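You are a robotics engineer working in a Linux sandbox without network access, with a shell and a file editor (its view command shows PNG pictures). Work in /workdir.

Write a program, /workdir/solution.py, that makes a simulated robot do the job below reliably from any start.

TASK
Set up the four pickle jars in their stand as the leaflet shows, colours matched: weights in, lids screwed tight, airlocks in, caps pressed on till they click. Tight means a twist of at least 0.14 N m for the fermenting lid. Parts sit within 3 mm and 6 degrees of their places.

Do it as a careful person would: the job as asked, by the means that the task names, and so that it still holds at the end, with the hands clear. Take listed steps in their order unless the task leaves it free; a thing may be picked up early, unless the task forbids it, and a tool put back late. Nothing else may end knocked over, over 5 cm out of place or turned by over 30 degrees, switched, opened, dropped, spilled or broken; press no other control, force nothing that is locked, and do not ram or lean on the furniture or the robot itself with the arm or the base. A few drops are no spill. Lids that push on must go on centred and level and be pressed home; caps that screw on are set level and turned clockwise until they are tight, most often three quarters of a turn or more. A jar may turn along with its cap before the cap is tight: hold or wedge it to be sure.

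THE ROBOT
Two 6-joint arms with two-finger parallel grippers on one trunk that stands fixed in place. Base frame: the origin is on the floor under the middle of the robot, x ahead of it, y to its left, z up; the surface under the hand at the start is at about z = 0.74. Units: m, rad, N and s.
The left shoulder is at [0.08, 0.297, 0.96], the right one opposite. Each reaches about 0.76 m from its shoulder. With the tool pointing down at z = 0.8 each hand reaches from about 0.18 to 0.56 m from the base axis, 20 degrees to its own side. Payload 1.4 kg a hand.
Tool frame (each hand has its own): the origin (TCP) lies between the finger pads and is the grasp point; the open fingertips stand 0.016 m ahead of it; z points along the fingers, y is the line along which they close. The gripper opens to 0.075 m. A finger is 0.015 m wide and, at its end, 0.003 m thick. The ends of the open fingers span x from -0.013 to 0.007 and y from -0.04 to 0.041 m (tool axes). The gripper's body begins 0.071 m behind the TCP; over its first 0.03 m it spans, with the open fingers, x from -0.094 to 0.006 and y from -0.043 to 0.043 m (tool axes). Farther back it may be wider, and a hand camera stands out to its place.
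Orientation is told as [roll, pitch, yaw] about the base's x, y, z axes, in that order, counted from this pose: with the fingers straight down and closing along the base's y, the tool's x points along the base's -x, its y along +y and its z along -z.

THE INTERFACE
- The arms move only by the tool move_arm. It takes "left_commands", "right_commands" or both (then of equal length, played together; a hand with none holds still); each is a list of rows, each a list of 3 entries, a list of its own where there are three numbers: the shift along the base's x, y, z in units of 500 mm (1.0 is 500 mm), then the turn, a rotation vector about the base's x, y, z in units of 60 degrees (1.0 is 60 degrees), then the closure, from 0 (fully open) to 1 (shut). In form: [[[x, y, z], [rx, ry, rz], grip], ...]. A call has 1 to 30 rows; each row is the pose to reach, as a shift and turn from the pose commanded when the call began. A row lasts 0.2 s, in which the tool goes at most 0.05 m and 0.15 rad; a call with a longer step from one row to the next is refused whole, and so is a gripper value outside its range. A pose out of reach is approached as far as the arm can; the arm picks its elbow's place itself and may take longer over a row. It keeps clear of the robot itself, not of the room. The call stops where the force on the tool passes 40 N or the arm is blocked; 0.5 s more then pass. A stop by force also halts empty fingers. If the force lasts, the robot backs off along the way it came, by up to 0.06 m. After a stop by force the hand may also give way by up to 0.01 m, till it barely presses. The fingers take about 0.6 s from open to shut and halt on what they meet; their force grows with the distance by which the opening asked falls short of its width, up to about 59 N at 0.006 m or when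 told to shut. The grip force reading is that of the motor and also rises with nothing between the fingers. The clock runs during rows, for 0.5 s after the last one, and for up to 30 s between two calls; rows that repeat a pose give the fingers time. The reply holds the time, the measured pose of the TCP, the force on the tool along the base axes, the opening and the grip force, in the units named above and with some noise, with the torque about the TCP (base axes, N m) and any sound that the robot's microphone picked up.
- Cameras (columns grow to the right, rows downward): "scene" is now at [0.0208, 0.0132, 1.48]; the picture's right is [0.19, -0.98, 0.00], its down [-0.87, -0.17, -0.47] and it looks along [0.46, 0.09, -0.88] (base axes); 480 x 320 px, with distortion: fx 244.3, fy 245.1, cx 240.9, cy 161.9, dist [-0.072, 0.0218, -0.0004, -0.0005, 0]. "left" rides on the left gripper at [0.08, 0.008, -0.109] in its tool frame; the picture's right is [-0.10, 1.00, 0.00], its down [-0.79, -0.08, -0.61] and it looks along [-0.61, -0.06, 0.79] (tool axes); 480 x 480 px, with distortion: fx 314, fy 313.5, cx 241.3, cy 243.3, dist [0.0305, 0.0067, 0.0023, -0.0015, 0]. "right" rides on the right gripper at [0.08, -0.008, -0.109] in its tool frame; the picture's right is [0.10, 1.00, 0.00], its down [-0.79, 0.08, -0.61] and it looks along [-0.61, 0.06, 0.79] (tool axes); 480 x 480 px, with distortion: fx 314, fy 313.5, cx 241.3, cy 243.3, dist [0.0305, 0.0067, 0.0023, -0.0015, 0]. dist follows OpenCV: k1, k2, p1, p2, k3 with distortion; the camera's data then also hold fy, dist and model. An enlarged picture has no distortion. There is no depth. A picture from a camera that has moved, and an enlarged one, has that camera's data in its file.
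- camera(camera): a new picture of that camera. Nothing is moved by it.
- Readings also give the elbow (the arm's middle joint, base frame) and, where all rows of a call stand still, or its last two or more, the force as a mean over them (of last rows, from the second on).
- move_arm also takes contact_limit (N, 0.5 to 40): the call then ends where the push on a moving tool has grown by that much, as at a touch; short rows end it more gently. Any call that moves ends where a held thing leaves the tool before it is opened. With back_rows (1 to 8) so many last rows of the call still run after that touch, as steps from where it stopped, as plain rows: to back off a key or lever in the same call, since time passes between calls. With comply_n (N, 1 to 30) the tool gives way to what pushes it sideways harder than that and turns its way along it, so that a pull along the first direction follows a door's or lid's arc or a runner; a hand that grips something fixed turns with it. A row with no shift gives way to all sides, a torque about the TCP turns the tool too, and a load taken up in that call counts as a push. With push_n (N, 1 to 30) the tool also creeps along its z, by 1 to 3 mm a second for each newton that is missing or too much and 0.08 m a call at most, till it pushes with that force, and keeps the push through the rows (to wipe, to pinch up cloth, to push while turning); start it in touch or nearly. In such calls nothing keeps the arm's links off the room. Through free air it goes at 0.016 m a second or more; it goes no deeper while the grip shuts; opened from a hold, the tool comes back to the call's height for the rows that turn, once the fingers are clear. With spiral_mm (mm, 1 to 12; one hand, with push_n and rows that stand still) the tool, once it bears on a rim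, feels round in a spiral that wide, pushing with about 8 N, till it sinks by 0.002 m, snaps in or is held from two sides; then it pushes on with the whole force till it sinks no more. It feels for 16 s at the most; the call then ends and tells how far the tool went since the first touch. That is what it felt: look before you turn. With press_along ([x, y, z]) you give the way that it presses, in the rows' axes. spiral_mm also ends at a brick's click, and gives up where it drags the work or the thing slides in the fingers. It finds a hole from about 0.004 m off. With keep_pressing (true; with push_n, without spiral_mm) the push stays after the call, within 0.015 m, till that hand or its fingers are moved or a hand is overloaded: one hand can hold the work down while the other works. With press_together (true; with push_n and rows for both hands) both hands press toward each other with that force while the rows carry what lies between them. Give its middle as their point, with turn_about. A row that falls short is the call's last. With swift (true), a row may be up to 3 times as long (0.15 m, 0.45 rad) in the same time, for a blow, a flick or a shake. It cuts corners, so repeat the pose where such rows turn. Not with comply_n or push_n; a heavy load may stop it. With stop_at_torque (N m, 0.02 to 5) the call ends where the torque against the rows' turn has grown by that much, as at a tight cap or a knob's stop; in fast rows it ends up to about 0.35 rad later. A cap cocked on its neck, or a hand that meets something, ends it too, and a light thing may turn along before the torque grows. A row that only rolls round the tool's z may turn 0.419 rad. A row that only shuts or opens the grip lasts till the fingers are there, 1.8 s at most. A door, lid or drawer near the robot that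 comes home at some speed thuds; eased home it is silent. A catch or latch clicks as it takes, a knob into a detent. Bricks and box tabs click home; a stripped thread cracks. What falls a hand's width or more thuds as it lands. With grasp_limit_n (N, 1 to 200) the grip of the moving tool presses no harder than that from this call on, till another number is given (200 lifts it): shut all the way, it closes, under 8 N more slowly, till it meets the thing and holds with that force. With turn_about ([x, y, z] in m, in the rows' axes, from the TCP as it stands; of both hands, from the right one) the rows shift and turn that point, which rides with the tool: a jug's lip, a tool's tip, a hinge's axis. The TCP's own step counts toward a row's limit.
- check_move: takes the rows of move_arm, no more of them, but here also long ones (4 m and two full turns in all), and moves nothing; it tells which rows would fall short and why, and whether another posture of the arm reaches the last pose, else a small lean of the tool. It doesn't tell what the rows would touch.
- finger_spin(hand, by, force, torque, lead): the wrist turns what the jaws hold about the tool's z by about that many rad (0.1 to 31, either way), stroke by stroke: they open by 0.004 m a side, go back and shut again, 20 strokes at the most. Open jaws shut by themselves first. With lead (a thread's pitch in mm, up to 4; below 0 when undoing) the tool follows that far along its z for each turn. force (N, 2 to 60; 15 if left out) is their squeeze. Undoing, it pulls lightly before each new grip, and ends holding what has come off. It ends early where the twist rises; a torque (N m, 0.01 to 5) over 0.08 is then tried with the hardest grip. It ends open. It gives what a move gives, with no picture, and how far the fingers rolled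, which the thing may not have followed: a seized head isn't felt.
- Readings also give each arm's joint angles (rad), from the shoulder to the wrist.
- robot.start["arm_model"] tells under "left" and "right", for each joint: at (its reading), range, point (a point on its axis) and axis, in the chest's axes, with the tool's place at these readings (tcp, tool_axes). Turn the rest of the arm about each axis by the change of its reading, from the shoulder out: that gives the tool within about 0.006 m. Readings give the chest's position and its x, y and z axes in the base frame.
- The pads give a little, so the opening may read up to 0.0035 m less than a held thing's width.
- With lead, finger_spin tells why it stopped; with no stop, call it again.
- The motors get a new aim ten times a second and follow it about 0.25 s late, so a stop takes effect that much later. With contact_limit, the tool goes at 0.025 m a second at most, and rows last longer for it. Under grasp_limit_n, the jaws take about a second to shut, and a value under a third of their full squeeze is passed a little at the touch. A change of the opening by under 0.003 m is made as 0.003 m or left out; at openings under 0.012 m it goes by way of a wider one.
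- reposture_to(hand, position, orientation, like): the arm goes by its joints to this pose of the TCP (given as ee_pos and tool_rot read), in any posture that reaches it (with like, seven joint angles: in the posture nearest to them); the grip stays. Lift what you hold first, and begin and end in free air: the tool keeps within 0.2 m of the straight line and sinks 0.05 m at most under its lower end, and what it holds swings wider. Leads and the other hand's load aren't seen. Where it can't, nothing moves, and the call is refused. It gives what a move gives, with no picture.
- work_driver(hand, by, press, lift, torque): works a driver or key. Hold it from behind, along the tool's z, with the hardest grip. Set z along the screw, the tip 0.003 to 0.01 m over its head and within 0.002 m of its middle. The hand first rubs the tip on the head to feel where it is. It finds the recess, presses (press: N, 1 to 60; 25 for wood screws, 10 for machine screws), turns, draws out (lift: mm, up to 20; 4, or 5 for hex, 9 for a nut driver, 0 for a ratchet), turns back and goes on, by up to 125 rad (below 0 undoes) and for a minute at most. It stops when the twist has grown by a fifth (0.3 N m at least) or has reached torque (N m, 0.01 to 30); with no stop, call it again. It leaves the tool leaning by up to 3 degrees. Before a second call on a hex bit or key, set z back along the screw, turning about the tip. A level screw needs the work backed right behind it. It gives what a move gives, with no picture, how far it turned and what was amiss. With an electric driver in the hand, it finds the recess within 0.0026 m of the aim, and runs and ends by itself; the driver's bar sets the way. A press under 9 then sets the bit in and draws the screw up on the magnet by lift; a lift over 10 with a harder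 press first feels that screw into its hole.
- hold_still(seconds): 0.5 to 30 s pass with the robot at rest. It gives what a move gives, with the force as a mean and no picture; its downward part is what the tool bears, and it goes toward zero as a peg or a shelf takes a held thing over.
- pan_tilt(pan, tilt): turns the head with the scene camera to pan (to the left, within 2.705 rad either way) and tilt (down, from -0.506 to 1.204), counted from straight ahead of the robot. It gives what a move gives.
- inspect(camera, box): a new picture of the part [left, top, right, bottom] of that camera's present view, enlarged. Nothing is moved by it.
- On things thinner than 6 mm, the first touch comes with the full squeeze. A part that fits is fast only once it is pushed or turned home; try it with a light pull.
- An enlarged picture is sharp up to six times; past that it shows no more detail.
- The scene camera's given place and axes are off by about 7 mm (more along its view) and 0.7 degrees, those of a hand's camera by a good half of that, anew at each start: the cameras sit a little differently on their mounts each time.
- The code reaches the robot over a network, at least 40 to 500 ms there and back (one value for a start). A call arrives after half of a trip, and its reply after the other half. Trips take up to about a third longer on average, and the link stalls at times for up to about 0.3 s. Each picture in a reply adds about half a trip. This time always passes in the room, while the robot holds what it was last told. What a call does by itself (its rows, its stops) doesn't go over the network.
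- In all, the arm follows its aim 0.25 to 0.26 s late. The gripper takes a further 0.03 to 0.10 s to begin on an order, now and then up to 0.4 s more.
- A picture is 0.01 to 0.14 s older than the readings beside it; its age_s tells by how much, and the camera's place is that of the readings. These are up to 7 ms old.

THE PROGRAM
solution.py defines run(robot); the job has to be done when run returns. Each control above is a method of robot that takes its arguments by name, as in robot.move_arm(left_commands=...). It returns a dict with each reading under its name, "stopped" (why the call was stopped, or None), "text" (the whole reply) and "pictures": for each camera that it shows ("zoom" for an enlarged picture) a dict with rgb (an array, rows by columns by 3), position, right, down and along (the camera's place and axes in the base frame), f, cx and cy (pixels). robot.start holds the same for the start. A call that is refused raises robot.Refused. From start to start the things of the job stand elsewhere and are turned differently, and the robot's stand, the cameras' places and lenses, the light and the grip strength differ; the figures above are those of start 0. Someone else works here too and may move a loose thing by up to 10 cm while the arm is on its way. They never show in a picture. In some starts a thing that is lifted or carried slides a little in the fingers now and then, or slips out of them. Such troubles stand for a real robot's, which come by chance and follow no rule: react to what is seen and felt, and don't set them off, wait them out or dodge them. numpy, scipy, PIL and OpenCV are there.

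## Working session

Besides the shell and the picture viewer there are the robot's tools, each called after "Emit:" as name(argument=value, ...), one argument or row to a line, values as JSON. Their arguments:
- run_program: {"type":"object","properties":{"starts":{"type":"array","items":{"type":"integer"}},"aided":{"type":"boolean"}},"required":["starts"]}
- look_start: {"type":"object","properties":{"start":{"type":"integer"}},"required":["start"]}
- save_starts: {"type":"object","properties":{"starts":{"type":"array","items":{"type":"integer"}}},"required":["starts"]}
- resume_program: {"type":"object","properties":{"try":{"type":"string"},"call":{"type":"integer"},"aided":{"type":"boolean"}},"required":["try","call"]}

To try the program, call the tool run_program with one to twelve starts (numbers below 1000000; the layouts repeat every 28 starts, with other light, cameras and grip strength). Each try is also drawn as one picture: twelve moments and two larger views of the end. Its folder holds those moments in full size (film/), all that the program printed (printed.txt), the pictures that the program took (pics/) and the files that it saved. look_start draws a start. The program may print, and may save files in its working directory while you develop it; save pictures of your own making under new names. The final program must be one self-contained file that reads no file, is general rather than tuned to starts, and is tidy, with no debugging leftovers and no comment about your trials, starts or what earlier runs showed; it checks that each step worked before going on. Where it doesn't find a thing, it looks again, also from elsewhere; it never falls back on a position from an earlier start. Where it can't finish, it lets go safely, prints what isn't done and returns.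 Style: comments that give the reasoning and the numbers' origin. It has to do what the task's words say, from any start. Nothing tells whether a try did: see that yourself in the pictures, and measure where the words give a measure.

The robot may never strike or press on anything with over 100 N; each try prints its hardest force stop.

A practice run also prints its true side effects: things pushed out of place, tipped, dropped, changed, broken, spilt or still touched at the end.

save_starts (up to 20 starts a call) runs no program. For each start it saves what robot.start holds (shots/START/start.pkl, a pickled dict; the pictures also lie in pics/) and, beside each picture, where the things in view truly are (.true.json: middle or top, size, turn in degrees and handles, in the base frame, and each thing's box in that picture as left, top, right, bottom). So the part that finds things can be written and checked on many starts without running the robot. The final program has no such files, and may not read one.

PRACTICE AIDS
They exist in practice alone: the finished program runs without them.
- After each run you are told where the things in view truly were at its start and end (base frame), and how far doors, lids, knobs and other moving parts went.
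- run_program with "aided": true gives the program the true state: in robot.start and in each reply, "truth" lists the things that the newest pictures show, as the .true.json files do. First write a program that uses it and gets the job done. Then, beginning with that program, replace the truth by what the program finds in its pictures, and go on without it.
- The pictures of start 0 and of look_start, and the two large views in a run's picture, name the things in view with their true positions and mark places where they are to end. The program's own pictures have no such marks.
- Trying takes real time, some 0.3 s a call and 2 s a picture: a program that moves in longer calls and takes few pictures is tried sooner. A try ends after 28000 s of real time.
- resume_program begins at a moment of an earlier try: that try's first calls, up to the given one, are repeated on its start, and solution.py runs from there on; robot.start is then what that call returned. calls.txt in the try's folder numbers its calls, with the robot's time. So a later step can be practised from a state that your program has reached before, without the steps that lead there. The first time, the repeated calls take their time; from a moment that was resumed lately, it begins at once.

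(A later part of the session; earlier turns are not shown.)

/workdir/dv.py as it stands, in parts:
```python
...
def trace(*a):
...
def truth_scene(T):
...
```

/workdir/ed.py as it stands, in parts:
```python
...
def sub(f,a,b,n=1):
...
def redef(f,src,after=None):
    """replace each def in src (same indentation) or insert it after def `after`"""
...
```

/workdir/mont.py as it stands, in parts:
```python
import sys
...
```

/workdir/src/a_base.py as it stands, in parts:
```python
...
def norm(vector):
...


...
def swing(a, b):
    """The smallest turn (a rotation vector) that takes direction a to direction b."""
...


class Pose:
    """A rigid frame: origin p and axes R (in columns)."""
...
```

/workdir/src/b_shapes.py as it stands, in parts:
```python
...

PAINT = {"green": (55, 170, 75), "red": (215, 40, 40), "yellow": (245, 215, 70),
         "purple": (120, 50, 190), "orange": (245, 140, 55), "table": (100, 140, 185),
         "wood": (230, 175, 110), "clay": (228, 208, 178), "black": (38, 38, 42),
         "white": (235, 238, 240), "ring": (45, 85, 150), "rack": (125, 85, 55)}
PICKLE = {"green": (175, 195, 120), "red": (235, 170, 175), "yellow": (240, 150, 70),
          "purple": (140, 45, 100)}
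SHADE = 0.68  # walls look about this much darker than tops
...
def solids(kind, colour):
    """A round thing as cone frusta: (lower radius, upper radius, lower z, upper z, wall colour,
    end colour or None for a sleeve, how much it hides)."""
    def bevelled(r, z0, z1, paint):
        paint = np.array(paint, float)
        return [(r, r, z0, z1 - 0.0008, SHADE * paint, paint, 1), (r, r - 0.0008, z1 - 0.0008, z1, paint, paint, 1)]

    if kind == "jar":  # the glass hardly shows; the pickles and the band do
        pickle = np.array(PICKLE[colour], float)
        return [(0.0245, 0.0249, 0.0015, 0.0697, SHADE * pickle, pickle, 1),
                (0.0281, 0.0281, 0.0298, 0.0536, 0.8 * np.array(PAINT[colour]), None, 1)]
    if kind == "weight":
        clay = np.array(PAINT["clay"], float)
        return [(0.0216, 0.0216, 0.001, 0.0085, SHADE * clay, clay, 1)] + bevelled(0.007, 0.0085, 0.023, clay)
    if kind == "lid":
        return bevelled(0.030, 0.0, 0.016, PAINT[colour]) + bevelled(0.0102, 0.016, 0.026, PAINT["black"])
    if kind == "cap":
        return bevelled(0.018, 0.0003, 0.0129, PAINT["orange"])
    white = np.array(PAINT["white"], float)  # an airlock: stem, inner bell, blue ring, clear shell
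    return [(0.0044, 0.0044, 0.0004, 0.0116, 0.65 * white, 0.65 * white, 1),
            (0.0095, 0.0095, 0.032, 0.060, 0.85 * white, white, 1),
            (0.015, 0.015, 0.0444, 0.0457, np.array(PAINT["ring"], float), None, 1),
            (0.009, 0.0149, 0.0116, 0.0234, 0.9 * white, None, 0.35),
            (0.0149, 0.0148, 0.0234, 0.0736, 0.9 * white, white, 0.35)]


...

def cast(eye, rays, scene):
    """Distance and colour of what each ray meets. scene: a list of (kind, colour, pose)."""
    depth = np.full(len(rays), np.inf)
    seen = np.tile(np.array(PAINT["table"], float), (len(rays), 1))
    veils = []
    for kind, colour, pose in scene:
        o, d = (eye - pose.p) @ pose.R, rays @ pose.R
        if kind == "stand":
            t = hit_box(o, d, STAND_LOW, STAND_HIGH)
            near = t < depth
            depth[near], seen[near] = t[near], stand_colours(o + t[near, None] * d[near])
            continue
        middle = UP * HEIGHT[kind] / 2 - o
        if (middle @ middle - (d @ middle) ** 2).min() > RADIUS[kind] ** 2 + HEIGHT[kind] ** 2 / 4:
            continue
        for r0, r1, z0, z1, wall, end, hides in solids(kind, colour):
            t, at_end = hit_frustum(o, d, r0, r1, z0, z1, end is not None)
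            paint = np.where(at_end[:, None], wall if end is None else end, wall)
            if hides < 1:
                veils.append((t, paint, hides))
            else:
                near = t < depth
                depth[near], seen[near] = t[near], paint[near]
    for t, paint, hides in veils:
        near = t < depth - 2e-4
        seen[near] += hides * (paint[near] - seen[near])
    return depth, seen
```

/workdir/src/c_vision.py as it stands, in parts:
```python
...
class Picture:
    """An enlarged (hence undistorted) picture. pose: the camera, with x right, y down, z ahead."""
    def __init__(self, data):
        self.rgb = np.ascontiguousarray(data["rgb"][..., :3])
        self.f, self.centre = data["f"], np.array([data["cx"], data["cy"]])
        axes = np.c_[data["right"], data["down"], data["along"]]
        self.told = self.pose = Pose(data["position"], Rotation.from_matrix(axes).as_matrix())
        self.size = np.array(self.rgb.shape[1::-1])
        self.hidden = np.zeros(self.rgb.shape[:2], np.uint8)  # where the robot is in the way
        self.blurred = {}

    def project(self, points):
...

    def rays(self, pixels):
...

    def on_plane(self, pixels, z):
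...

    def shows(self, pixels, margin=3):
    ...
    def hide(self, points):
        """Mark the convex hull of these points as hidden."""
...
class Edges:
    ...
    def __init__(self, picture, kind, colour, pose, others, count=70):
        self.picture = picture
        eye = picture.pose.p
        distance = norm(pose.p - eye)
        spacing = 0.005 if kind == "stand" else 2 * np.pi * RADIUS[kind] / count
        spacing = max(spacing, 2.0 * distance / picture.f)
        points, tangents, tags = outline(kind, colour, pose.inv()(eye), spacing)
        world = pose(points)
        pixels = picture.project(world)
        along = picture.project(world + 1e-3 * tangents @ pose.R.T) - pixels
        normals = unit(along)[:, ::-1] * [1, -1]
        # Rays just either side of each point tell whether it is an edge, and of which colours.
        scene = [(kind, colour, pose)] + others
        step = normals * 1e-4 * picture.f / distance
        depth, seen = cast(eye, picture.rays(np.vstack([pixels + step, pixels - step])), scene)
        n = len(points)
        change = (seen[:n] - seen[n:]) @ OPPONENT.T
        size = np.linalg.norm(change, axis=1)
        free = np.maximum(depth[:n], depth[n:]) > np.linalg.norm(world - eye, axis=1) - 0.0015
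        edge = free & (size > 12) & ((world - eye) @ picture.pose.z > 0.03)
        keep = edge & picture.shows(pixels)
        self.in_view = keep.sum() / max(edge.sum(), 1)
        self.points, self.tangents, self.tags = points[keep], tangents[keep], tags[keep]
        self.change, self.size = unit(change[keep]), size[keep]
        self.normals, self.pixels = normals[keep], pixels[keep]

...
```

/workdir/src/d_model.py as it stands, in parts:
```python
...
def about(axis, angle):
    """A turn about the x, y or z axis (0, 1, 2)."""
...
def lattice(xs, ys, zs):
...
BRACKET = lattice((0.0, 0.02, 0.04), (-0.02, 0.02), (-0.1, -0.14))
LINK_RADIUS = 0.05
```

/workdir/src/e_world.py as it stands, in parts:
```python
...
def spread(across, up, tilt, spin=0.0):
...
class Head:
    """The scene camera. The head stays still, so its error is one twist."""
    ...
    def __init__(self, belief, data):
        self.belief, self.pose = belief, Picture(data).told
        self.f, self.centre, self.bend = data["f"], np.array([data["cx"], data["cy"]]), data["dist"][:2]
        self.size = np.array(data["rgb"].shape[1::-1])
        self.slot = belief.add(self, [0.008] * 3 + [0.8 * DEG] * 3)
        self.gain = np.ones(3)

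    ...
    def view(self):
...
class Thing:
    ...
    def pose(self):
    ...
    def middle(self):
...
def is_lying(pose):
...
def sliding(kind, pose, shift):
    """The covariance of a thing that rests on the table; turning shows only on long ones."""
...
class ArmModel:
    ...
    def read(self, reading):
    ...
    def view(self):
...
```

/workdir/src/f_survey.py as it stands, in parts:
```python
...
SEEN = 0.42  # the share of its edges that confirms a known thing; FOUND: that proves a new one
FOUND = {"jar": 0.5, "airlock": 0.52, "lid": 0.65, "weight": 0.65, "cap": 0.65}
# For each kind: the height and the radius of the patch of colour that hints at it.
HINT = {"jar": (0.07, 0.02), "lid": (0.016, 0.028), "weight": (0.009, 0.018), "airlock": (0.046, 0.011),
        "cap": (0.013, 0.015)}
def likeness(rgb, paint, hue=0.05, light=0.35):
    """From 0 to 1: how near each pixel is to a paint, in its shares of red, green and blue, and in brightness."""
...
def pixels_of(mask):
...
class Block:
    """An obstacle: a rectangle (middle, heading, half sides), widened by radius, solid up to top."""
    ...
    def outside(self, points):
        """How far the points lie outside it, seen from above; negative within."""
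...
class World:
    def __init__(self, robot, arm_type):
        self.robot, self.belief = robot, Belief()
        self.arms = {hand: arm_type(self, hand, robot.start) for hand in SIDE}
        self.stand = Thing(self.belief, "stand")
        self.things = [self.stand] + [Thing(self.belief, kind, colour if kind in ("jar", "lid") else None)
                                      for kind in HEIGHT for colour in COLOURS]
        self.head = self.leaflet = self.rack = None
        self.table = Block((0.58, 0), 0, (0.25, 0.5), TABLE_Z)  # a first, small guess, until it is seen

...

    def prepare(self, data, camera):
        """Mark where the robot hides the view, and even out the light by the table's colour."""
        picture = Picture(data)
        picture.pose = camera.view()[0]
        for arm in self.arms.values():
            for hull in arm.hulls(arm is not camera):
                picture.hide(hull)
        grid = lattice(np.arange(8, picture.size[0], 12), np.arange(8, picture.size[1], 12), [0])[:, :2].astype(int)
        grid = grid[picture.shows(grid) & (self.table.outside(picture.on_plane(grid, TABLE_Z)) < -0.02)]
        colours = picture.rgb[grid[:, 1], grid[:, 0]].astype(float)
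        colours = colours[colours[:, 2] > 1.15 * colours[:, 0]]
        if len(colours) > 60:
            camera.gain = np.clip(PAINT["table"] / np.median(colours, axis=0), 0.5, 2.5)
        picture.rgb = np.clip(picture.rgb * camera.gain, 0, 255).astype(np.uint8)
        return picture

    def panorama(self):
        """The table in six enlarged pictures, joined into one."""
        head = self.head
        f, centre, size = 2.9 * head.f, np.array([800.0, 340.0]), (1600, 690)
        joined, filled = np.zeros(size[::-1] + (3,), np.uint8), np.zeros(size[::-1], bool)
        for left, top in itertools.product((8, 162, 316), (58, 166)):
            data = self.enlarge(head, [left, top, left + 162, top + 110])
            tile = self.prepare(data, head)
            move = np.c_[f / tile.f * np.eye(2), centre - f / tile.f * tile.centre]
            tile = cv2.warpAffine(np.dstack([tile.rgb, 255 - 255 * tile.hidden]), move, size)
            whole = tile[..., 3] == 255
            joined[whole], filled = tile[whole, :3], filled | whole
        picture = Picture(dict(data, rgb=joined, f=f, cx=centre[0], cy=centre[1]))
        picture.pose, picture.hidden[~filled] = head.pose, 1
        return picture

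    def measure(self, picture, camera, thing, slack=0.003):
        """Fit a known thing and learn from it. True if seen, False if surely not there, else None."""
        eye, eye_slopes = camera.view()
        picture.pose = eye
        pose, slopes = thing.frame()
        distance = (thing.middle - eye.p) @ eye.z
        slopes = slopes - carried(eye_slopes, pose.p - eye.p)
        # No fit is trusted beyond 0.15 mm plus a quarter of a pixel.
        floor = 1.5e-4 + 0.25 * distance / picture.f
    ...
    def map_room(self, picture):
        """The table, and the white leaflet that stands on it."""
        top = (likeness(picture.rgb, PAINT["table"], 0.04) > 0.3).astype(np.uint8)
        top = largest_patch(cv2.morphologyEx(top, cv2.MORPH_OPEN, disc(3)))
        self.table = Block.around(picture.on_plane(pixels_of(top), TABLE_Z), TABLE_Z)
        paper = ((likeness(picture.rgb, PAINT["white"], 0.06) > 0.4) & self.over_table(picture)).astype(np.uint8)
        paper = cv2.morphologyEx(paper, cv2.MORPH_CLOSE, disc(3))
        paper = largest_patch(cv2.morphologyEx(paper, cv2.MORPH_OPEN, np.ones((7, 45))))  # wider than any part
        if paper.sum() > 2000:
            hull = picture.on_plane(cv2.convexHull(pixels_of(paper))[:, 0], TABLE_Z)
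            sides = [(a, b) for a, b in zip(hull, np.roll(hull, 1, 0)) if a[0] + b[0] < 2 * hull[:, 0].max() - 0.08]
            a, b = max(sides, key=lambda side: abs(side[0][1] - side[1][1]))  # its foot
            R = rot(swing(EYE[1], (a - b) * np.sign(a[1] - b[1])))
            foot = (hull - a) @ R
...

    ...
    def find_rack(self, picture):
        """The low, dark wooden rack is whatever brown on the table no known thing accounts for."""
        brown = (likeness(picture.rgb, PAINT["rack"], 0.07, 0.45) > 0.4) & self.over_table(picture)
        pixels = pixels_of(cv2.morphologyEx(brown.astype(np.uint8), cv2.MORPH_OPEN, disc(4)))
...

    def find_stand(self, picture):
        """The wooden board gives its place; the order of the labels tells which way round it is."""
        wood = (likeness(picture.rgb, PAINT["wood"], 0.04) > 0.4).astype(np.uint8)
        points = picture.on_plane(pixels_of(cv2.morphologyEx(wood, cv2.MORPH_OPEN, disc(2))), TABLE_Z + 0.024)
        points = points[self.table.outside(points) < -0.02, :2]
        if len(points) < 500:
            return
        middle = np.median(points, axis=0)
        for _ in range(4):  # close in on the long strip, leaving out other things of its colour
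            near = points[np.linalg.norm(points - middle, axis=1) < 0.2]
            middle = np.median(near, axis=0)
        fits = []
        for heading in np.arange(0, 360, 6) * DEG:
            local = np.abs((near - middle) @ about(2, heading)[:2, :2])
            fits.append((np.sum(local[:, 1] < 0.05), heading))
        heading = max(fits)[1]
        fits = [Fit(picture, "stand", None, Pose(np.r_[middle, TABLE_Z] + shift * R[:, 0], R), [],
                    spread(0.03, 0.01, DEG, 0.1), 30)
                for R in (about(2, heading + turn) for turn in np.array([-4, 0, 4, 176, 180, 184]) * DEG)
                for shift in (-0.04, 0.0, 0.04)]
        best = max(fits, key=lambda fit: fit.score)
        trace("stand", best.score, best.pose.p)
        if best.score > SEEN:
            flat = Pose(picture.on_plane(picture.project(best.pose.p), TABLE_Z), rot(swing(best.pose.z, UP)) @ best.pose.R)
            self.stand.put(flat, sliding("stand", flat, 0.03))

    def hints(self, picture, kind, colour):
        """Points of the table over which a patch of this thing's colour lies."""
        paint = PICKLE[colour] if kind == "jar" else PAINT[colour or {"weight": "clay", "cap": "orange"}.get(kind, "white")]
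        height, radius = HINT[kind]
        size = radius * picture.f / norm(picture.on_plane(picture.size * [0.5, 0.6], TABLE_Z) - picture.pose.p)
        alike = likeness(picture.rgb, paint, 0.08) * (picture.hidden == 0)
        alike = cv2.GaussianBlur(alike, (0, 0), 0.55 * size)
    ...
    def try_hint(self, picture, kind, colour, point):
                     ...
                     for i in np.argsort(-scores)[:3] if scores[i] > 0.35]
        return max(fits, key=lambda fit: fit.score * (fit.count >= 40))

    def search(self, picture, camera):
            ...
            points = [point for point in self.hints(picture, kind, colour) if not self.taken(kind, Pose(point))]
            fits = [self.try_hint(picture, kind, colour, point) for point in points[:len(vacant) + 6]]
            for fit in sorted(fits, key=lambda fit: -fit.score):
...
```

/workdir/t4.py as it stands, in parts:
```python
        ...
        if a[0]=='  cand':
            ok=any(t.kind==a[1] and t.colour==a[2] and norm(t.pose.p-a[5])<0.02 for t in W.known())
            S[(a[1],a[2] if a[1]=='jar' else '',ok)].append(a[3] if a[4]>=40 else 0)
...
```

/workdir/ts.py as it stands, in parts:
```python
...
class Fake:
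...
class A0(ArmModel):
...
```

View /workdir/tmp/m.png

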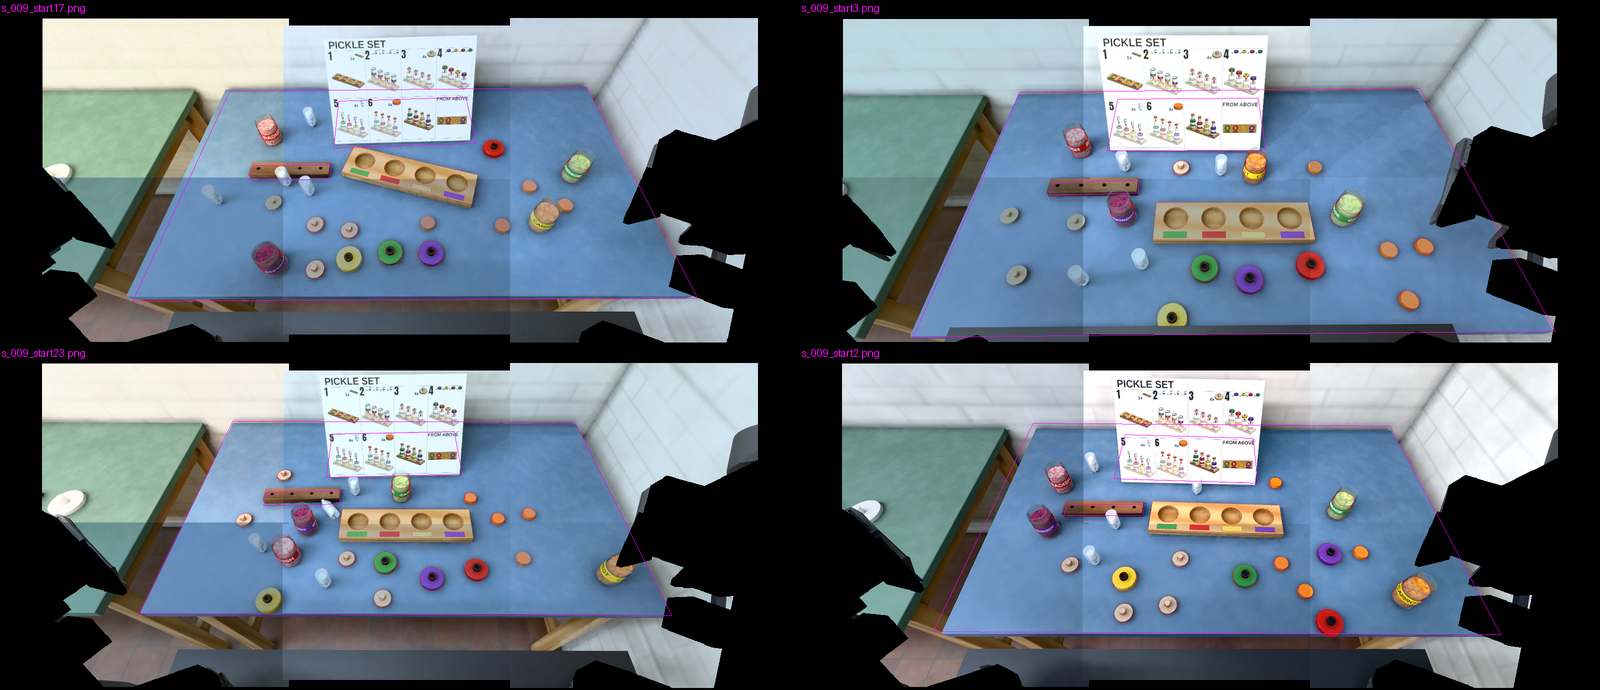

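```bash
cd /workdir; python3 - <<'E'
from ed import *
redef('f_survey.py','''
    def prepare(self, data, camera):
        """Mark where the robot hides the view, and even out the light by the table's colour."""
        picture = Picture(data)
        picture.pose, picture.backdrop = camera.view()[0], self.backdrop
        hulls = [hull for arm in self.arms.values() for hull in arm.hulls(arm is not camera)]
        for hull in hulls + [PLATE] * (camera is self.head):
            picture.hide(hull)
        grid = lattice(np.arange(8, picture.size[0], 12), np.arange(8, picture.size[1], 12), [0])[:, :2].astype(int)
        grid = grid[picture.shows(grid) & (self.table.outside(picture.on_plane(grid, TABLE_Z)) < -0.02)]
        colours = picture.rgb[grid[:, 1], grid[:, 0]].astype(float)
        colours = colours[colours[:, 2] > 1.15 * colours[:, 0]]
        if len(colours) > 60:  # a power law, unlike a gain, leaves burnt-out white white
            camera.gamma = np.log(np.divide(PAINT["table"], 256)) / np.log((np.median(colours, axis=0) + 0.5) / 256)
        curve = 255 * np.linspace(0, 1, 256)[:, None, None] ** np.clip(camera.gamma, 0.4, 2.5)
        picture.rgb = cv2.LUT(picture.rgb, curve.astype(np.uint8))
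        return picture

    def backdrop(self, points):
        """The colour seen toward these points of the table's plane: the table's, or that of leaflet and walls."""
        pale = self.table.outside(points) > 0
        if self.leaflet:
            pale |= self.leaflet.outside(points) < -0.005
        return np.where(pale[:, None], np.array(PAINT["wall"], float), PAINT["table"])

    def hints(self, picture, kind, colour):
        """Points of the table over which a patch of this thing's colour lies, the plainest first."""
        paint = PICKLE[colour] if kind == "jar" else PAINT[colour or {"weight": "clay", "cap": "orange"}.get(kind, "white")]
        height, radius = HINT[kind]
        size = radius * picture.f / norm(picture.on_plane(picture.size * [0.5, 0.6], TABLE_Z) - picture.pose.p)
        alike = likeness(picture.rgb, paint, 0.08) * (picture.hidden == 0)
        if self.leaflet and kind in ("airlock", "weight"):  # these are as pale as the paper
            alike *= self.leaflet.outside(picture.floor()) > 0
        alike = cv2.GaussianBlur(alike, (0, 0), 0.55 * size)
        peaks = pixels_of((alike > 0.3) & (alike >= cv2.dilate(alike, np.ones((2 * int(size) + 1,) * 2))))
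        peaks = peaks[np.argsort(-alike[peaks[:, 1], peaks[:, 0]])]
        points = picture.on_plane(peaks, TABLE_Z + height)
        free = self.table.outside(points) < -0.005
        if self.leaflet:
            free &= self.leaflet.outside(points) > 0
            cut = self.leaflet.outside(picture.on_plane(peaks, TABLE_Z)) < 0.03
            if kind == "airlock":  # only the lower part shows against the table
                return np.vstack([picture.on_plane(peaks[free & cut], TABLE_Z + height / 2), points[free]])
        return points[free]

    def over_table(self, picture):
        return (self.table.outside(picture.floor()) < -0.01) & (picture.hidden == 0)
''',after='prepare')
sub('f_survey.py','picture.pose, picture.hidden[~filled] = head.pose, 1','picture.pose, picture.backdrop, picture.hidden[~filled] = head.pose, self.backdrop, 1')
sub('e_world.py','self.gain = np.ones(3)','self.gamma = np.ones(3)'); sub('e_world.py','self.gain =','self.gamma =')
sub('d_model.py','LINK_RADIUS = 0.05','LINK_RADIUS = 0.045\nPLATE = lattice((0.1, 0.17), (-0.38, 0.38), (0.83, 0.853))  # the front of the plate that carries the arms')
sub('b_shapes.py','"rack": (125, 85, 55)','"rack": (125, 85, 55), "wall": (225, 228, 230)')
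sub('b_shapes.py','def cast(eye, rays, scene):','def cast(eye, rays, scene, behind=PAINT["table"]):')
sub('b_shapes.py','seen = np.tile(np.array(PAINT["table"], float), (len(rays), 1))','seen = np.zeros((len(rays), 3)) + behind')
sub('c_vision.py','''        depth, seen = cast(eye, picture.rays(np.vstack([pixels + step, pixels - step])), scene)''','''        sides = np.vstack([pixels + step, pixels - step])
        behind = np.tile(picture.backdrop(picture.on_plane(pixels, TABLE_Z)), (2, 1))
        depth, seen = cast(eye, picture.rays(sides), scene, behind)''')
sub('c_vision.py','        self.blurred = {}','        self.blurred, self.backdrop = {}, None')
redef('c_vision.py','''
    def floor(self):
        """For each pixel, the point of the table's plane that lies behind it."""
        return self.on_plane(np.stack(np.meshgrid(*map(np.arange, self.size)), -1), TABLE_Z)
''',after='on_plane')
E
python3 t4.py;  python3 mont.py tmp/m.png 2 0.5 tmp/s_009_start17.png tmp/s_009_start3.png tmp/s_009_start23.png tmp/s_009_start2.png
```

```text
Traceback (most recent call last):
  File "/workdir/t4.py", line 6, in <module>
    R,W,pic,v,t=survey(run)
                ~~~~~~^^^^^
  File "/workdir/ts.py", line 18, in survey
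    W.search(pic,W.head); W.find_rack(pic); v=W.observe(pic,W.head)
                          ~~~~~~~~~~~^^^^^
  File "/workdir/src/f_survey.py", line 204, in find_rack
    for block in filter(None, (self.leaflet, block_of(self.stand))):
                                             ~~~~~~~~^^^^^^^^^^^^
  File "/workdir/src/f_survey.py", line 62, in block_of
    return Block(pose((STAND_LOW + STAND_HIGH) / 2), np.arctan2(*pose.R[1::-1, 0]), (STAND_HIGH - STAND_LOW)[:2] / 2,
                 ~~~~^^^^^^^^^^^^^^^^^^^^^^^^^^^^^^
TypeError: 'NoneType' object is not callable
```

```bash
cd /workdir; python3 - <<'E'
from ed import *
redef('f_survey.py','''
def patches(picture, paint, radius, where=True):
    """Pixels in the middle of patches of this colour and about this radius, the plainest first."""
    size = radius * picture.f / norm(picture.on_plane(picture.size * [0.5, 0.6], TABLE_Z) - picture.pose.p)
    alike = cv2.GaussianBlur(likeness(picture.rgb, paint, 0.09, 0.45) * ((picture.hidden == 0) & where), (0, 0), 0.55 * size)
    peaks = pixels_of((alike > 0.25) & (alike >= cv2.dilate(alike, np.ones((2 * int(size) + 1,) * 2))))
    return peaks[np.argsort(-alike[peaks[:, 1], peaks[:, 0]])]
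''',after='pixels_of')
redef('f_survey.py','''
    def find_stand(self, picture):
        """Its outer labels, a green and a purple patch at the right distance, give a guess to fit."""
        ends = [picture.on_plane(patches(picture, PAINT[colour], 0.012)[:12], TABLE_Z + STAND_HIGH[2])
                for colour in (COLOURS[0], COLOURS[-1])]
        fits = []
        for first, last in itertools.product(*ends):
            if abs(norm(last - first) - np.ptp(list(POCKET_X.values()))) < 0.04:
                R = about(2, np.arctan2(*(last - first)[1::-1]))
                guess = Pose((first + last) / 2 - R @ [0, LABEL_Y, STAND_HIGH[2]], R)
                fits.append(Fit(picture, "stand", None, guess, [], spread(0.02, 0.01, DEG, 0.05), 20))
        best = max(fits, key=lambda fit: fit.score, default=None)
        trace("stand", best and best.score, len(fits))
        if best and best.score > FOUND["stand"]:
            flat = Pose(picture.on_plane(picture.project(best.pose.p), TABLE_Z), rot(swing(best.pose.z, UP)) @ best.pose.R)
            self.stand.put(flat, sliding("stand", flat, 0.03))

    def hints(self, picture, kind, colour):
        """Points of the table over which a patch of this thing's colour lies."""
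        paint = PICKLE[colour] if kind == "jar" else PAINT[colour or {"weight": "clay", "cap": "orange"}.get(kind, "white")]
        height, radius = HINT[kind]
        pale = self.leaflet and kind in ("airlock", "weight")  # these would merge with the paper
        peaks = patches(picture, paint, radius, self.leaflet.outside(picture.floor()) > 0 if pale else True)
        points = picture.on_plane(peaks, TABLE_Z + height)
        free = self.table.outside(points) < -0.005
        if self.leaflet:
            free &= self.leaflet.outside(points) > 0
        if pale:  # before the leaflet only the lower part shows against the table
            cut = self.leaflet.outside(picture.on_plane(peaks, TABLE_Z)) < 0.025
            return np.vstack([points[free], picture.on_plane(peaks[free & cut], TABLE_Z + height / 2)])
        return points[free]
''')
sub('f_survey.py','FOUND = {"jar"','FOUND = {"stand": 0.5, "jar"')
sub('f_survey.py','for point in points[:len(vacant) + 6]]','for point in points[:16]]')
E
python3 t4.py;  python3 mont.py tmp/m.png 2 0.5 tmp/s_009_start17.png tmp/s_009_start3.png tmp/s_009_start23.png tmp/s_009_start2.png
```

```text
009_start2 6.2 missing [] unconf [] lying [] [0.0208 0.0295] [0.105  0.2276]
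009_start3 6.4 missing ['yellow lid'] unconf [] lying [] [0.0716 0.0184] [0.105  0.2227]Traceback (most recent call last):
  File "/workdir/t4.py", line 6, in <module>
    R,W,pic,v,t=survey(run)
                ~~~~~~^^^^^
  File "/workdir/ts.py", line 18, in survey
    W.search(pic,W.head); W.find_rack(pic); v=W.observe(pic,W.head)
                          ~~~~~~~~~~~^^^^^
  File "/workdir/src/f_survey.py", line 212, in find_rack
    for block in filter(None, (self.leaflet, block_of(self.stand))):
                                             ~~~~~~~~^^^^^^^^^^^^
  File "/workdir/src/f_survey.py", line 70, in block_of
    return Block(pose((STAND_LOW + STAND_HIGH) / 2), np.arctan2(*pose.R[1::-1, 0]), (STAND_HIGH - STAND_LOW)[:2] / 2,
                 ~~~~^^^^^^^^^^^^^^^^^^^^^^^^^^^^^^
TypeError: 'NoneType' object is not callable
```

```bash
cd /workdir; python3 - <<'E'
from ts import *
ims=[]
for run in ('009_start14','009_start2'):
    R=Fake(run); W=World(R,A0); d=R.P[R.cam]
    for a in W.arms.values(): a.read(d['read'])
    W.head=Head(W.belief,d); pic=W.panorama(); W.map_room(pic); dv.VERBOSE=True; W.find_stand(pic)
    for c in('green','purple'): print(c,pic.on_plane(patches(pic,PAINT[c],0.012),0.766)[:8,:2].round(2).tolist())
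    ims.append(pic.rgb[200:520,300:1100])
cv2.imwrite('tmp/m.png',np.hstack(ims)[...,::-1])
E
```

```text
stand 0.1109188653990839 1
green [[0.41, -0.23], [0.39, -0.26]]
purple [[0.42, 0.44], [0.62, -0.02], [0.61, 0.01], [0.49, -0.2]]
stand 0.9999999999999993 4
green [[0.36, -0.09], [0.34, -0.11], [0.51, 0.1]]
purple [[0.41, -0.35], [0.43, -0.33], [0.5, -0.18]]
```

View /workdir/tmp/m.png

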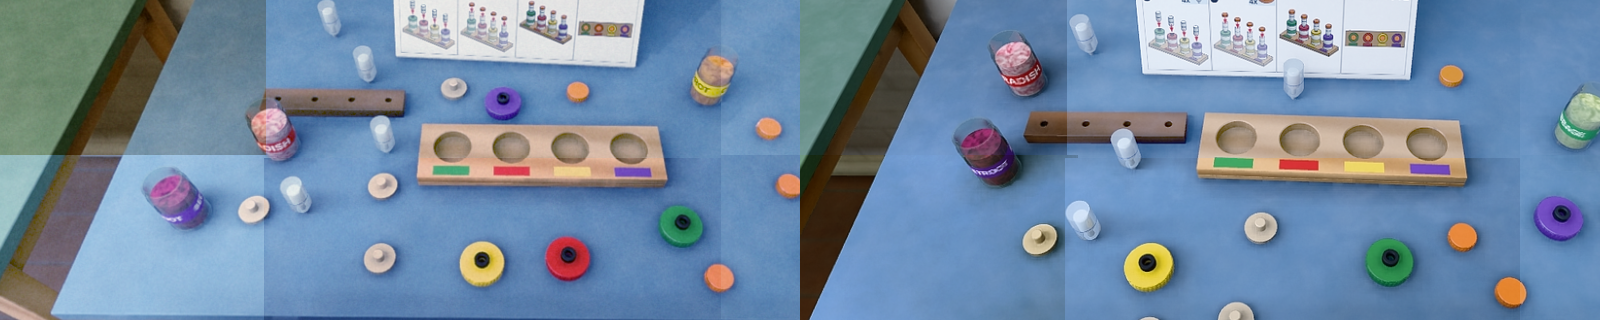

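```bash
cd /workdir; python3 - <<'E'
from ed import *
sub('f_survey.py','Block((0.58, 0), 0, (0.25, 0.5), TABLE_Z)  # a first, small guess','Block((0.6, 0), 0, (0.35, 0.7), TABLE_Z)  # a first guess')
sub('f_survey.py','colours = colours[colours[:, 2] > 1.15 * colours[:, 0]]','colours = colours[(colours[:, 2] > 1.12 * colours[:, 0]) & (colours[:, 2] > colours[:, 1])]')
sub('f_survey.py','PAINT[colour], 0.012)[:12]','PAINT[colour], 0.007)[:20]')
sub('f_survey.py','''        brown = (likeness(picture.rgb, PAINT["rack"], 0.07, 0.45) > 0.4) & self.over_table(picture)''','''        red, blue = picture.rgb[..., 0], picture.rgb[..., 2]
        brown = (red > blue) & (red < 190) & self.over_table(picture)''')
sub('b_shapes.py','"rack": (125, 85, 55), ','')
sub('b_shapes.py','"green": (55, 170, 75)','"green": (48, 158, 72)')
E
python3 t4.py;  python3 mont.py tmp/m.png 2 0.5 tmp/s_009_start17.png tmp/s_009_start3.png tmp/s_009_start23.png tmp/s_009_start2.png
```

```text
009_start2 6.5 missing [] unconf [] lying [] [0.027 0.116] [0.105  0.2276]
009_start3 6.4 missing ['yellow lid'] unconf [] lying [] [0.1168 0.0275] [0.105  0.2227]Traceback (most recent call last):
  File "/workdir/t4.py", line 6, in <module>
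    R,W,pic,v,t=survey(run)
                ~~~~~~^^^^^
  File "/workdir/ts.py", line 18, in survey
    W.search(pic,W.head); W.find_rack(pic); v=W.observe(pic,W.head)
                          ~~~~~~~~~~~^^^^^
  File "/workdir/src/f_survey.py", line 213, in find_rack
    for block in filter(None, (self.leaflet, block_of(self.stand))):
                                             ~~~~~~~~^^^^^^^^^^^^
  File "/workdir/src/f_survey.py", line 70, in block_of
    return Block(pose((STAND_LOW + STAND_HIGH) / 2), np.arctan2(*pose.R[1::-1, 0]), (STAND_HIGH - STAND_LOW)[:2] / 2,
                 ~~~~^^^^^^^^^^^^^^^^^^^^^^^^^^^^^^
TypeError: 'NoneType' object is not callable
```

```bash
cd /workdir; python3 - <<'E'
from ts import *
for run in ('009_start14','009_start17','009_start23'):
    R=Fake(run); W=World(R,A0); d=R.P[R.cam]
    for a in W.arms.values(): a.read(d['read'])
    W.head=Head(W.belief,d); pic=W.panorama(); W.map_room(pic); dv.VERBOSE=True; W.find_stand(pic)
    t=[x for x in truth_scene(d['truth']) if x[0]=='stand'][0][2]
    for c,x in POCKET_X.items():
        u=pic.project(t([x,LABEL_Y,0.026])).astype(int); pa=pic.rgb[u[1]-12:u[1]+12,u[0]-12:u[0]+12].reshape(-1,3); l=likeness(pa,PAINT[c],0.09,0.45); print(c,np.median(pa[np.argsort(-l)[:100]],0),np.sort(l)[-50])
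E
```

```text
stand 0.12301540670615582 3
green [ 73.5 171.  126. ] 0.29251504
red [222.  65.  85.] 0.18188944
yellow [237. 208. 147.] 0.2944141
purple [115.  78. 191.] 0.68212426
stand 0.9396700703265715 6
green [ 73. 178. 118.] 0.42920414
red [240.   52.5  70. ] 0.58656603
yellow [236. 155. 103.] 0.41815436
purple [129.  60. 205.] 0.9672248
stand 0.9497905783211966 8
green [ 72.  196.5  93. ] 0.7988324
red [246.  67.  72.] 0.4438549
yellow [237. 163. 104.] 0.4708337
purple [132.  71. 212.] 0.8765991
```

```bash
cd /workdir; python3 - <<'E'
from ed import *
redef('f_survey.py','''
def likeness(rgb, paint):
    """From 0 to 1: how near each pixel is to a paint. Hue varies least with the light, so it counts most."""
    hue, strength, value = cv2.split(cv2.cvtColor(rgb.astype(np.float32) + 4, cv2.COLOR_RGB2HSV))
    own_hue, own_strength, own_value = cv2.cvtColor(np.float32([[paint]]) + 4, cv2.COLOR_RGB2HSV)[0, 0]
    off = (np.square(((hue - own_hue + 180) % 360 - 180) / 20 * min(1.0, own_strength / 0.45))
           + np.square((strength - own_strength) / (0.13 + 0.22 * own_strength)) + np.square(np.log(value / own_value) / 0.4))
    return np.exp(-0.5 * off)
''')
sub('f_survey.py','likeness(picture.rgb, paint, 0.09, 0.45)','likeness(picture.rgb, paint)')
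sub('f_survey.py','likeness(picture.rgb, PAINT["table"], 0.04) > 0.3','likeness(picture.rgb, PAINT["table"]) > 0.55')
sub('f_survey.py','likeness(picture.rgb, PAINT["white"], 0.06) > 0.4','likeness(picture.rgb, PAINT["white"]) > 0.45')
sub('f_survey.py','(alike > 0.25)','(alike > 0.3)')
E
python3 t4.py;  python3 mont.py tmp/m.png 2 0.5 tmp/s_009_start17.png tmp/s_009_start3.png tmp/s_009_start23.png tmp/s_009_start14.png
```

```text
009_start2 4.5 missing ['green jar'] unconf [] lying [] [0.027 0.116] [0.105  0.2282]
009_start3 5.0 missing ['weight', 'weight', 'weight'] unconf [] lying [] [0.1166 0.0275] [0.105  0.2247]
009_start14 3.8 missing ['weight', 'airlock'] unconf [] lying ['airlock'] [0.0261 0.1034] [0.105  0.2239]
009_start17 3.7 missing ['purple jar', 'weight'] unconf [] lying [] [0.1173 0.0987] [0.105  0.2206]
009_start21 4.0 missing ['green lid'] unconf [] lying ['airlock'] [0.1171 0.0275] [0.105  0.2214]
009_start23 4.1 missing [] unconf [] lying ['yellow jar', 'airlock'] [0.0295 0.1164] [0.105  0.2232]
('airlock', '', False) [0.58 0.55 0.55 0.54 0.54 0.53]
('airlock', '', True) [0.49 0.61 0.62 0.66 0.67 0.68]
('cap', '', False) [0.83 0.74 0.73 0.6  0.59 0.37]
('cap', '', True) [0.96 0.97 0.97 0.98 0.99 0.99]
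('jar', 'green', True) [0.53 0.55 0.62 0.67 0.67]
('jar', 'purple', True) [0.51 0.58 0.76 0.77 0.77]
('jar', 'red', False) [0.68 0.67 0.63 0.62 0.6  0.58]
('jar', 'red', True) [0.74 0.77 0.79 0.8  0.81 0.82]
('jar', 'yellow', False) [0.82 0.52 0.48 0.42 0.41 0.41]
('jar', 'yellow', True) [0.66 0.75 0.75 0.8  0.85 0.85]
('lid', '', False) [0.29 0.25 0.25 0.24 0.24 0.23]
('lid', '', True) [0.87 0.92 0.93 0.94 0.94 0.95]
('weight', '', False) [0.46 0.4  0.4  0.39 0.39 0.38]
('weight', '', True) [0.91 0.91 0.92 0.93 0.93 0.93]
(140, 45, 100) 1350 [134.5  60.  115. ]
(95, 31, 68) 1009 [60. 48. 83.]
(96, 40, 152) 637 [ 65.  41. 128.]
(235, 170, 175) 1256 [235. 169. 183.]
(160, 116, 119) 1123 [131. 101. 129.]
(172, 32, 32) 716 [152.  62.  83.]
(228, 208, 178) 3916 [218. 192. 173.]
(155, 141, 121) 791 [105.  97.  97.]
(235, 238, 240) 576 [239. 238. 236.]
(204, 206, 208) 1040 [184. 195. 205.]
(245, 215, 70) 3305 [243. 206. 119.]
(167, 146, 48) 344 [128.  115.5  44. ]
(38, 38, 42) 1223 [27. 31. 44.]
(26, 26, 29) 310 [22.5 15.  17. ]
(230, 175, 110) 16099 [235. 176. 146.]
(156, 119, 75) 3740 [145. 113.  95.]
(48, 158, 72) 2501 [ 53. 160.  93.]
(184, 140, 88) 7671 [166. 131. 104.]
(215, 40, 40) 2980 [208.  49.  63.]
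(33, 107, 49) 272 [20.  90.5 71. ]
(120, 50, 190) 2747 [114.  68. 187.]
(245, 140, 55) 3389 [241. 145. 114.]
(167, 95, 37) 947 [172. 106.  76.]
(146, 27, 27) 413 [122.  30.  60.]
(82, 34, 129) 383 [ 62.  46. 149.]
(163, 102, 48) 1462 [162.5 129.  117. ]
(196, 172, 56) 906 [205. 175.  95.]
(240, 150, 70) 1637 [217. 158. 129.]
(119, 133, 82) 1061 [134. 158. 151.]
(38, 126, 58) 663 [ 65. 148. 118.]
(175, 195, 120) 1451 [204. 214. 171.]
```

```bash
cd /workdir; python3 - <<'E'
from ed import *
sub('f_survey.py','''        if len(colours) > 60:  # a power law, unlike a gain, leaves burnt-out white white
            camera.gamma = np.log(np.divide(PAINT["table"], 256)) / np.log((np.median(colours, axis=0) + 0.5) / 256)
        curve = 255 * np.linspace(0, 1, 256)[:, None, None] ** np.clip(camera.gamma, 0.4, 2.5)
        picture.rgb = cv2.LUT(picture.rgb, curve.astype(np.uint8))
''','''        if len(colours) > 60:  # the table's sheen shifts its colour, so only half of a cast is taken out
            gain = np.log(PAINT["table"] / np.median(colours, axis=0))
            camera.gain = np.exp(np.clip((gain + gain.mean()) / 2, -0.6, 0.9))
        # Burnt-out white has to stay white, so the curve bends at the middle.
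        curve = np.dstack([np.interp(np.arange(256), (0, 150 / max(gain, 1), 255), (0, 150 * min(gain, 1), 255))
                           for gain in camera.gain])
        picture.rgb = cv2.LUT(picture.rgb, curve.astype(np.uint8))
''')
sub('e_world.py','self.gamma','self.gain',2)
sub('b_shapes.py','''        return [(0.0245, 0.0249, 0.0015, 0.0697, SHADE * pickle, pickle, 1),''','''        return [(0.0245, 0.0249, 0.0015, 0.0697, 0.5 * pickle + (15, 35, 40), pickle, 1),''')
sub('b_shapes.py','''PICKLE = {"green": (175, 195, 120), "red": (235, 170, 175), "yellow": (240, 150, 70),
          "purple": (140, 45, 100)}''','''PICKLE = {"green": (190, 212, 150), "red": (225, 170, 178), "yellow": (228, 155, 85),
          "purple": (130, 58, 105)}''')
sub('f_survey.py','return max(fits, key=lambda fit: fit.score * (fit.count >= 40))','return max(fits, key=lambda fit: (fit.score - 0.08 * is_lying(fit.pose)) * (fit.count >= 40))')
sub('f_survey.py','(alike > 0.3)','(alike > 0.2)')
E
sed -i 's/ok=any(t.kind==a\[1\] and t.colour==a\[2\] and norm(t.pose.p-a\[5\])<0.02 for t in W.known())/ok=any(t.kind==a[1] and t.colour==a[2] and norm(t.pose.p-a[5])<0.02 for t in W.known())\n            if not ok and a[3]>0.45: print("     ",*a[1:])/' t4.py
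python3 t4.py | grep -v '^([0-9]';  python3 mont.py tmp/m.png 2 0.5 tmp/s_009_start17.png tmp/s_009_start3.png tmp/s_009_start23.png tmp/s_009_start14.png
```

```text
009_start2 4.9 missing [] unconf [] lying [] [0.143  0.0684] [0.105  0.2286]
      jar red 0.48 177 [ 0.3018 -0.4975  0.7398] False 0
      jar yellow 0.5 202 [0.3309 0.1751 0.7414] False 0
      airlock None 0.53 86 [ 0.9792 -0.189   0.7557] True 0
      airlock None 0.51 197 [0.3952 0.0499 0.7395] False 0
      airlock None 0.46 206 [0.2744 0.0742 0.7409] False 0
      airlock None 0.46 69 [ 0.9845 -0.141   0.7555] True 0
      lid yellow 0.74 60 [ 0.3271 -0.5418  0.7374] False 0
      weight None 0.55 102 [0.5767 0.1866 0.7406] False 0
      cap None 0.47 103 [0.5667 0.1797 0.7401] False 0
009_start3 5.8 missing [] unconf [] lying [] [0.1195 0.1019] [0.105  0.1998]
      jar yellow 0.81 47 [0.1821 0.0544 0.7406] False 0
      cap None 0.46 114 [0.5187 0.1833 0.7406] False 0
009_start14 5.2 missing [] unconf [] lying [] [0.0508 0.1171] [0.105  0.2235]
      jar yellow 0.56 189 [ 0.3346 -0.0853  0.7415] False 0
      jar yellow 0.51 189 [0.3271 0.0242 0.7424] False 0
      airlock None 0.7 31 [ 0.3764 -0.4832  0.7395] False 2
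      airlock None 0.6 62 [ 1.0295 -0.2606  0.7565] True 0
      airlock None 0.53 181 [0.4547 0.1724 0.7402] False 0
      airlock None 0.5 43 [ 0.6894 -0.3727  0.7392] False 0
      airlock None 0.48 187 [0.3417 0.1637 0.7387] False 0
009_start17 6.3 missing [] unconf [] lying ['airlock'] [0.0999 0.1178] [0.105  0.2231]
      jar red 0.59 187 [ 0.4039 -0.352   0.7398] False 0
      jar red 0.46 66 [ 0.3652 -0.7286  0.7688] True 0
      airlock None 0.66 175 [0.4729 0.5044 0.7367] False 0
      airlock None 0.64 60 [0.7151 0.4481 0.7539] True 0
      airlock None 0.51 123 [ 0.4465 -0.448   0.755 ] True 0
      airlock None 0.47 141 [0.8552 0.2428 0.7554] True 0
      airlock None 0.47 141 [0.8552 0.2428 0.7554] True 0
      airlock None 0.47 205 [0.3707 0.1389 0.7393] False 0
      weight None 0.76 0 [ 0.44   -0.3774  0.7397] False 0
009_start21 6.6 missing [] unconf [] lying ['airlock', 'airlock'] [0.119  0.0361] [0.105  0.2047]
      jar yellow 0.46 209 [ 0.2914 -0.0901  0.7436] False 0
      airlock None 0.66 214 [0.4962 0.3855 0.7361] False 0
      airlock None 0.58 109 [ 0.3686 -0.2354  0.754 ] True 0
      airlock None 0.55 81 [ 0.974  -0.2688  0.7566] True 0
      airlock None 0.55 82 [ 0.5445 -0.5435  0.7536] True 0
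009_start23 6.0 missing [] unconf [] lying ['airlock'] [0.1176 0.0577] [0.105  0.2246]
      jar red 0.54 178 [0.5151 0.2637 0.7397] False 0
      jar yellow 0.53 195 [ 0.36   -0.1873  0.7417] False 0
      jar yellow 0.46 194 [0.3377 0.3399 0.7655] True 0
      airlock None 0.62 179 [0.5628 0.2034 0.74  ] False 0
      airlock None 0.59 68 [ 1.0391 -0.2003  0.7564] True 0
      airlock None 0.5 190 [0.6754 0.3766 0.7548] True 0
      airlock None 0.48 198 [0.4023 0.1418 0.7397] False 0
      airlock None 0.47 202 [0.2961 0.046  0.7404] False 0
      weight None 0.51 96 [0.6419 0.2127 0.7402] False 0
      cap None 0.47 100 [0.6452 0.2023 0.7402] False 0
('airlock', '', False) [0.66 0.66 0.64 0.62 0.6  0.59]
('airlock', '', True) [0.61 0.64 0.64 0.65 0.66 0.67]
('cap', '', False) [0.47 0.47 0.46 0.45 0.44 0.44]
('cap', '', True) [0.97 0.97 0.98 0.98 0.99 0.99]
('jar', 'green', False) [0.45 0.45 0.44 0.44 0.43 0.43]
('jar', 'green', True) [0.63 0.68 0.7  0.75 0.75 0.77]
('jar', 'purple', True) [0.58 0.63 0.66 0.81 0.82 0.84]
('jar', 'red', False) [0.59 0.54 0.48 0.46 0.44 0.43]
('jar', 'red', True) [0.72 0.77 0.79 0.81 0.82 0.82]
('jar', 'yellow', False) [0.81 0.56 0.53 0.51 0.5  0.46]
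('jar', 'yellow', True) [0.58 0.8  0.81 0.81 0.88 0.88]
('lid', '', False) [0.74 0.29 0.28 0.27 0.27 0.27]
('lid', '', True) [0.9  0.92 0.92 0.93 0.93 0.95]
('weight', '', False) [0.55 0.51 0.41 0.41 0.39 0.38]
('weight', '', True) [0.91 0.91 0.92 0.92 0.93 0.93]
```

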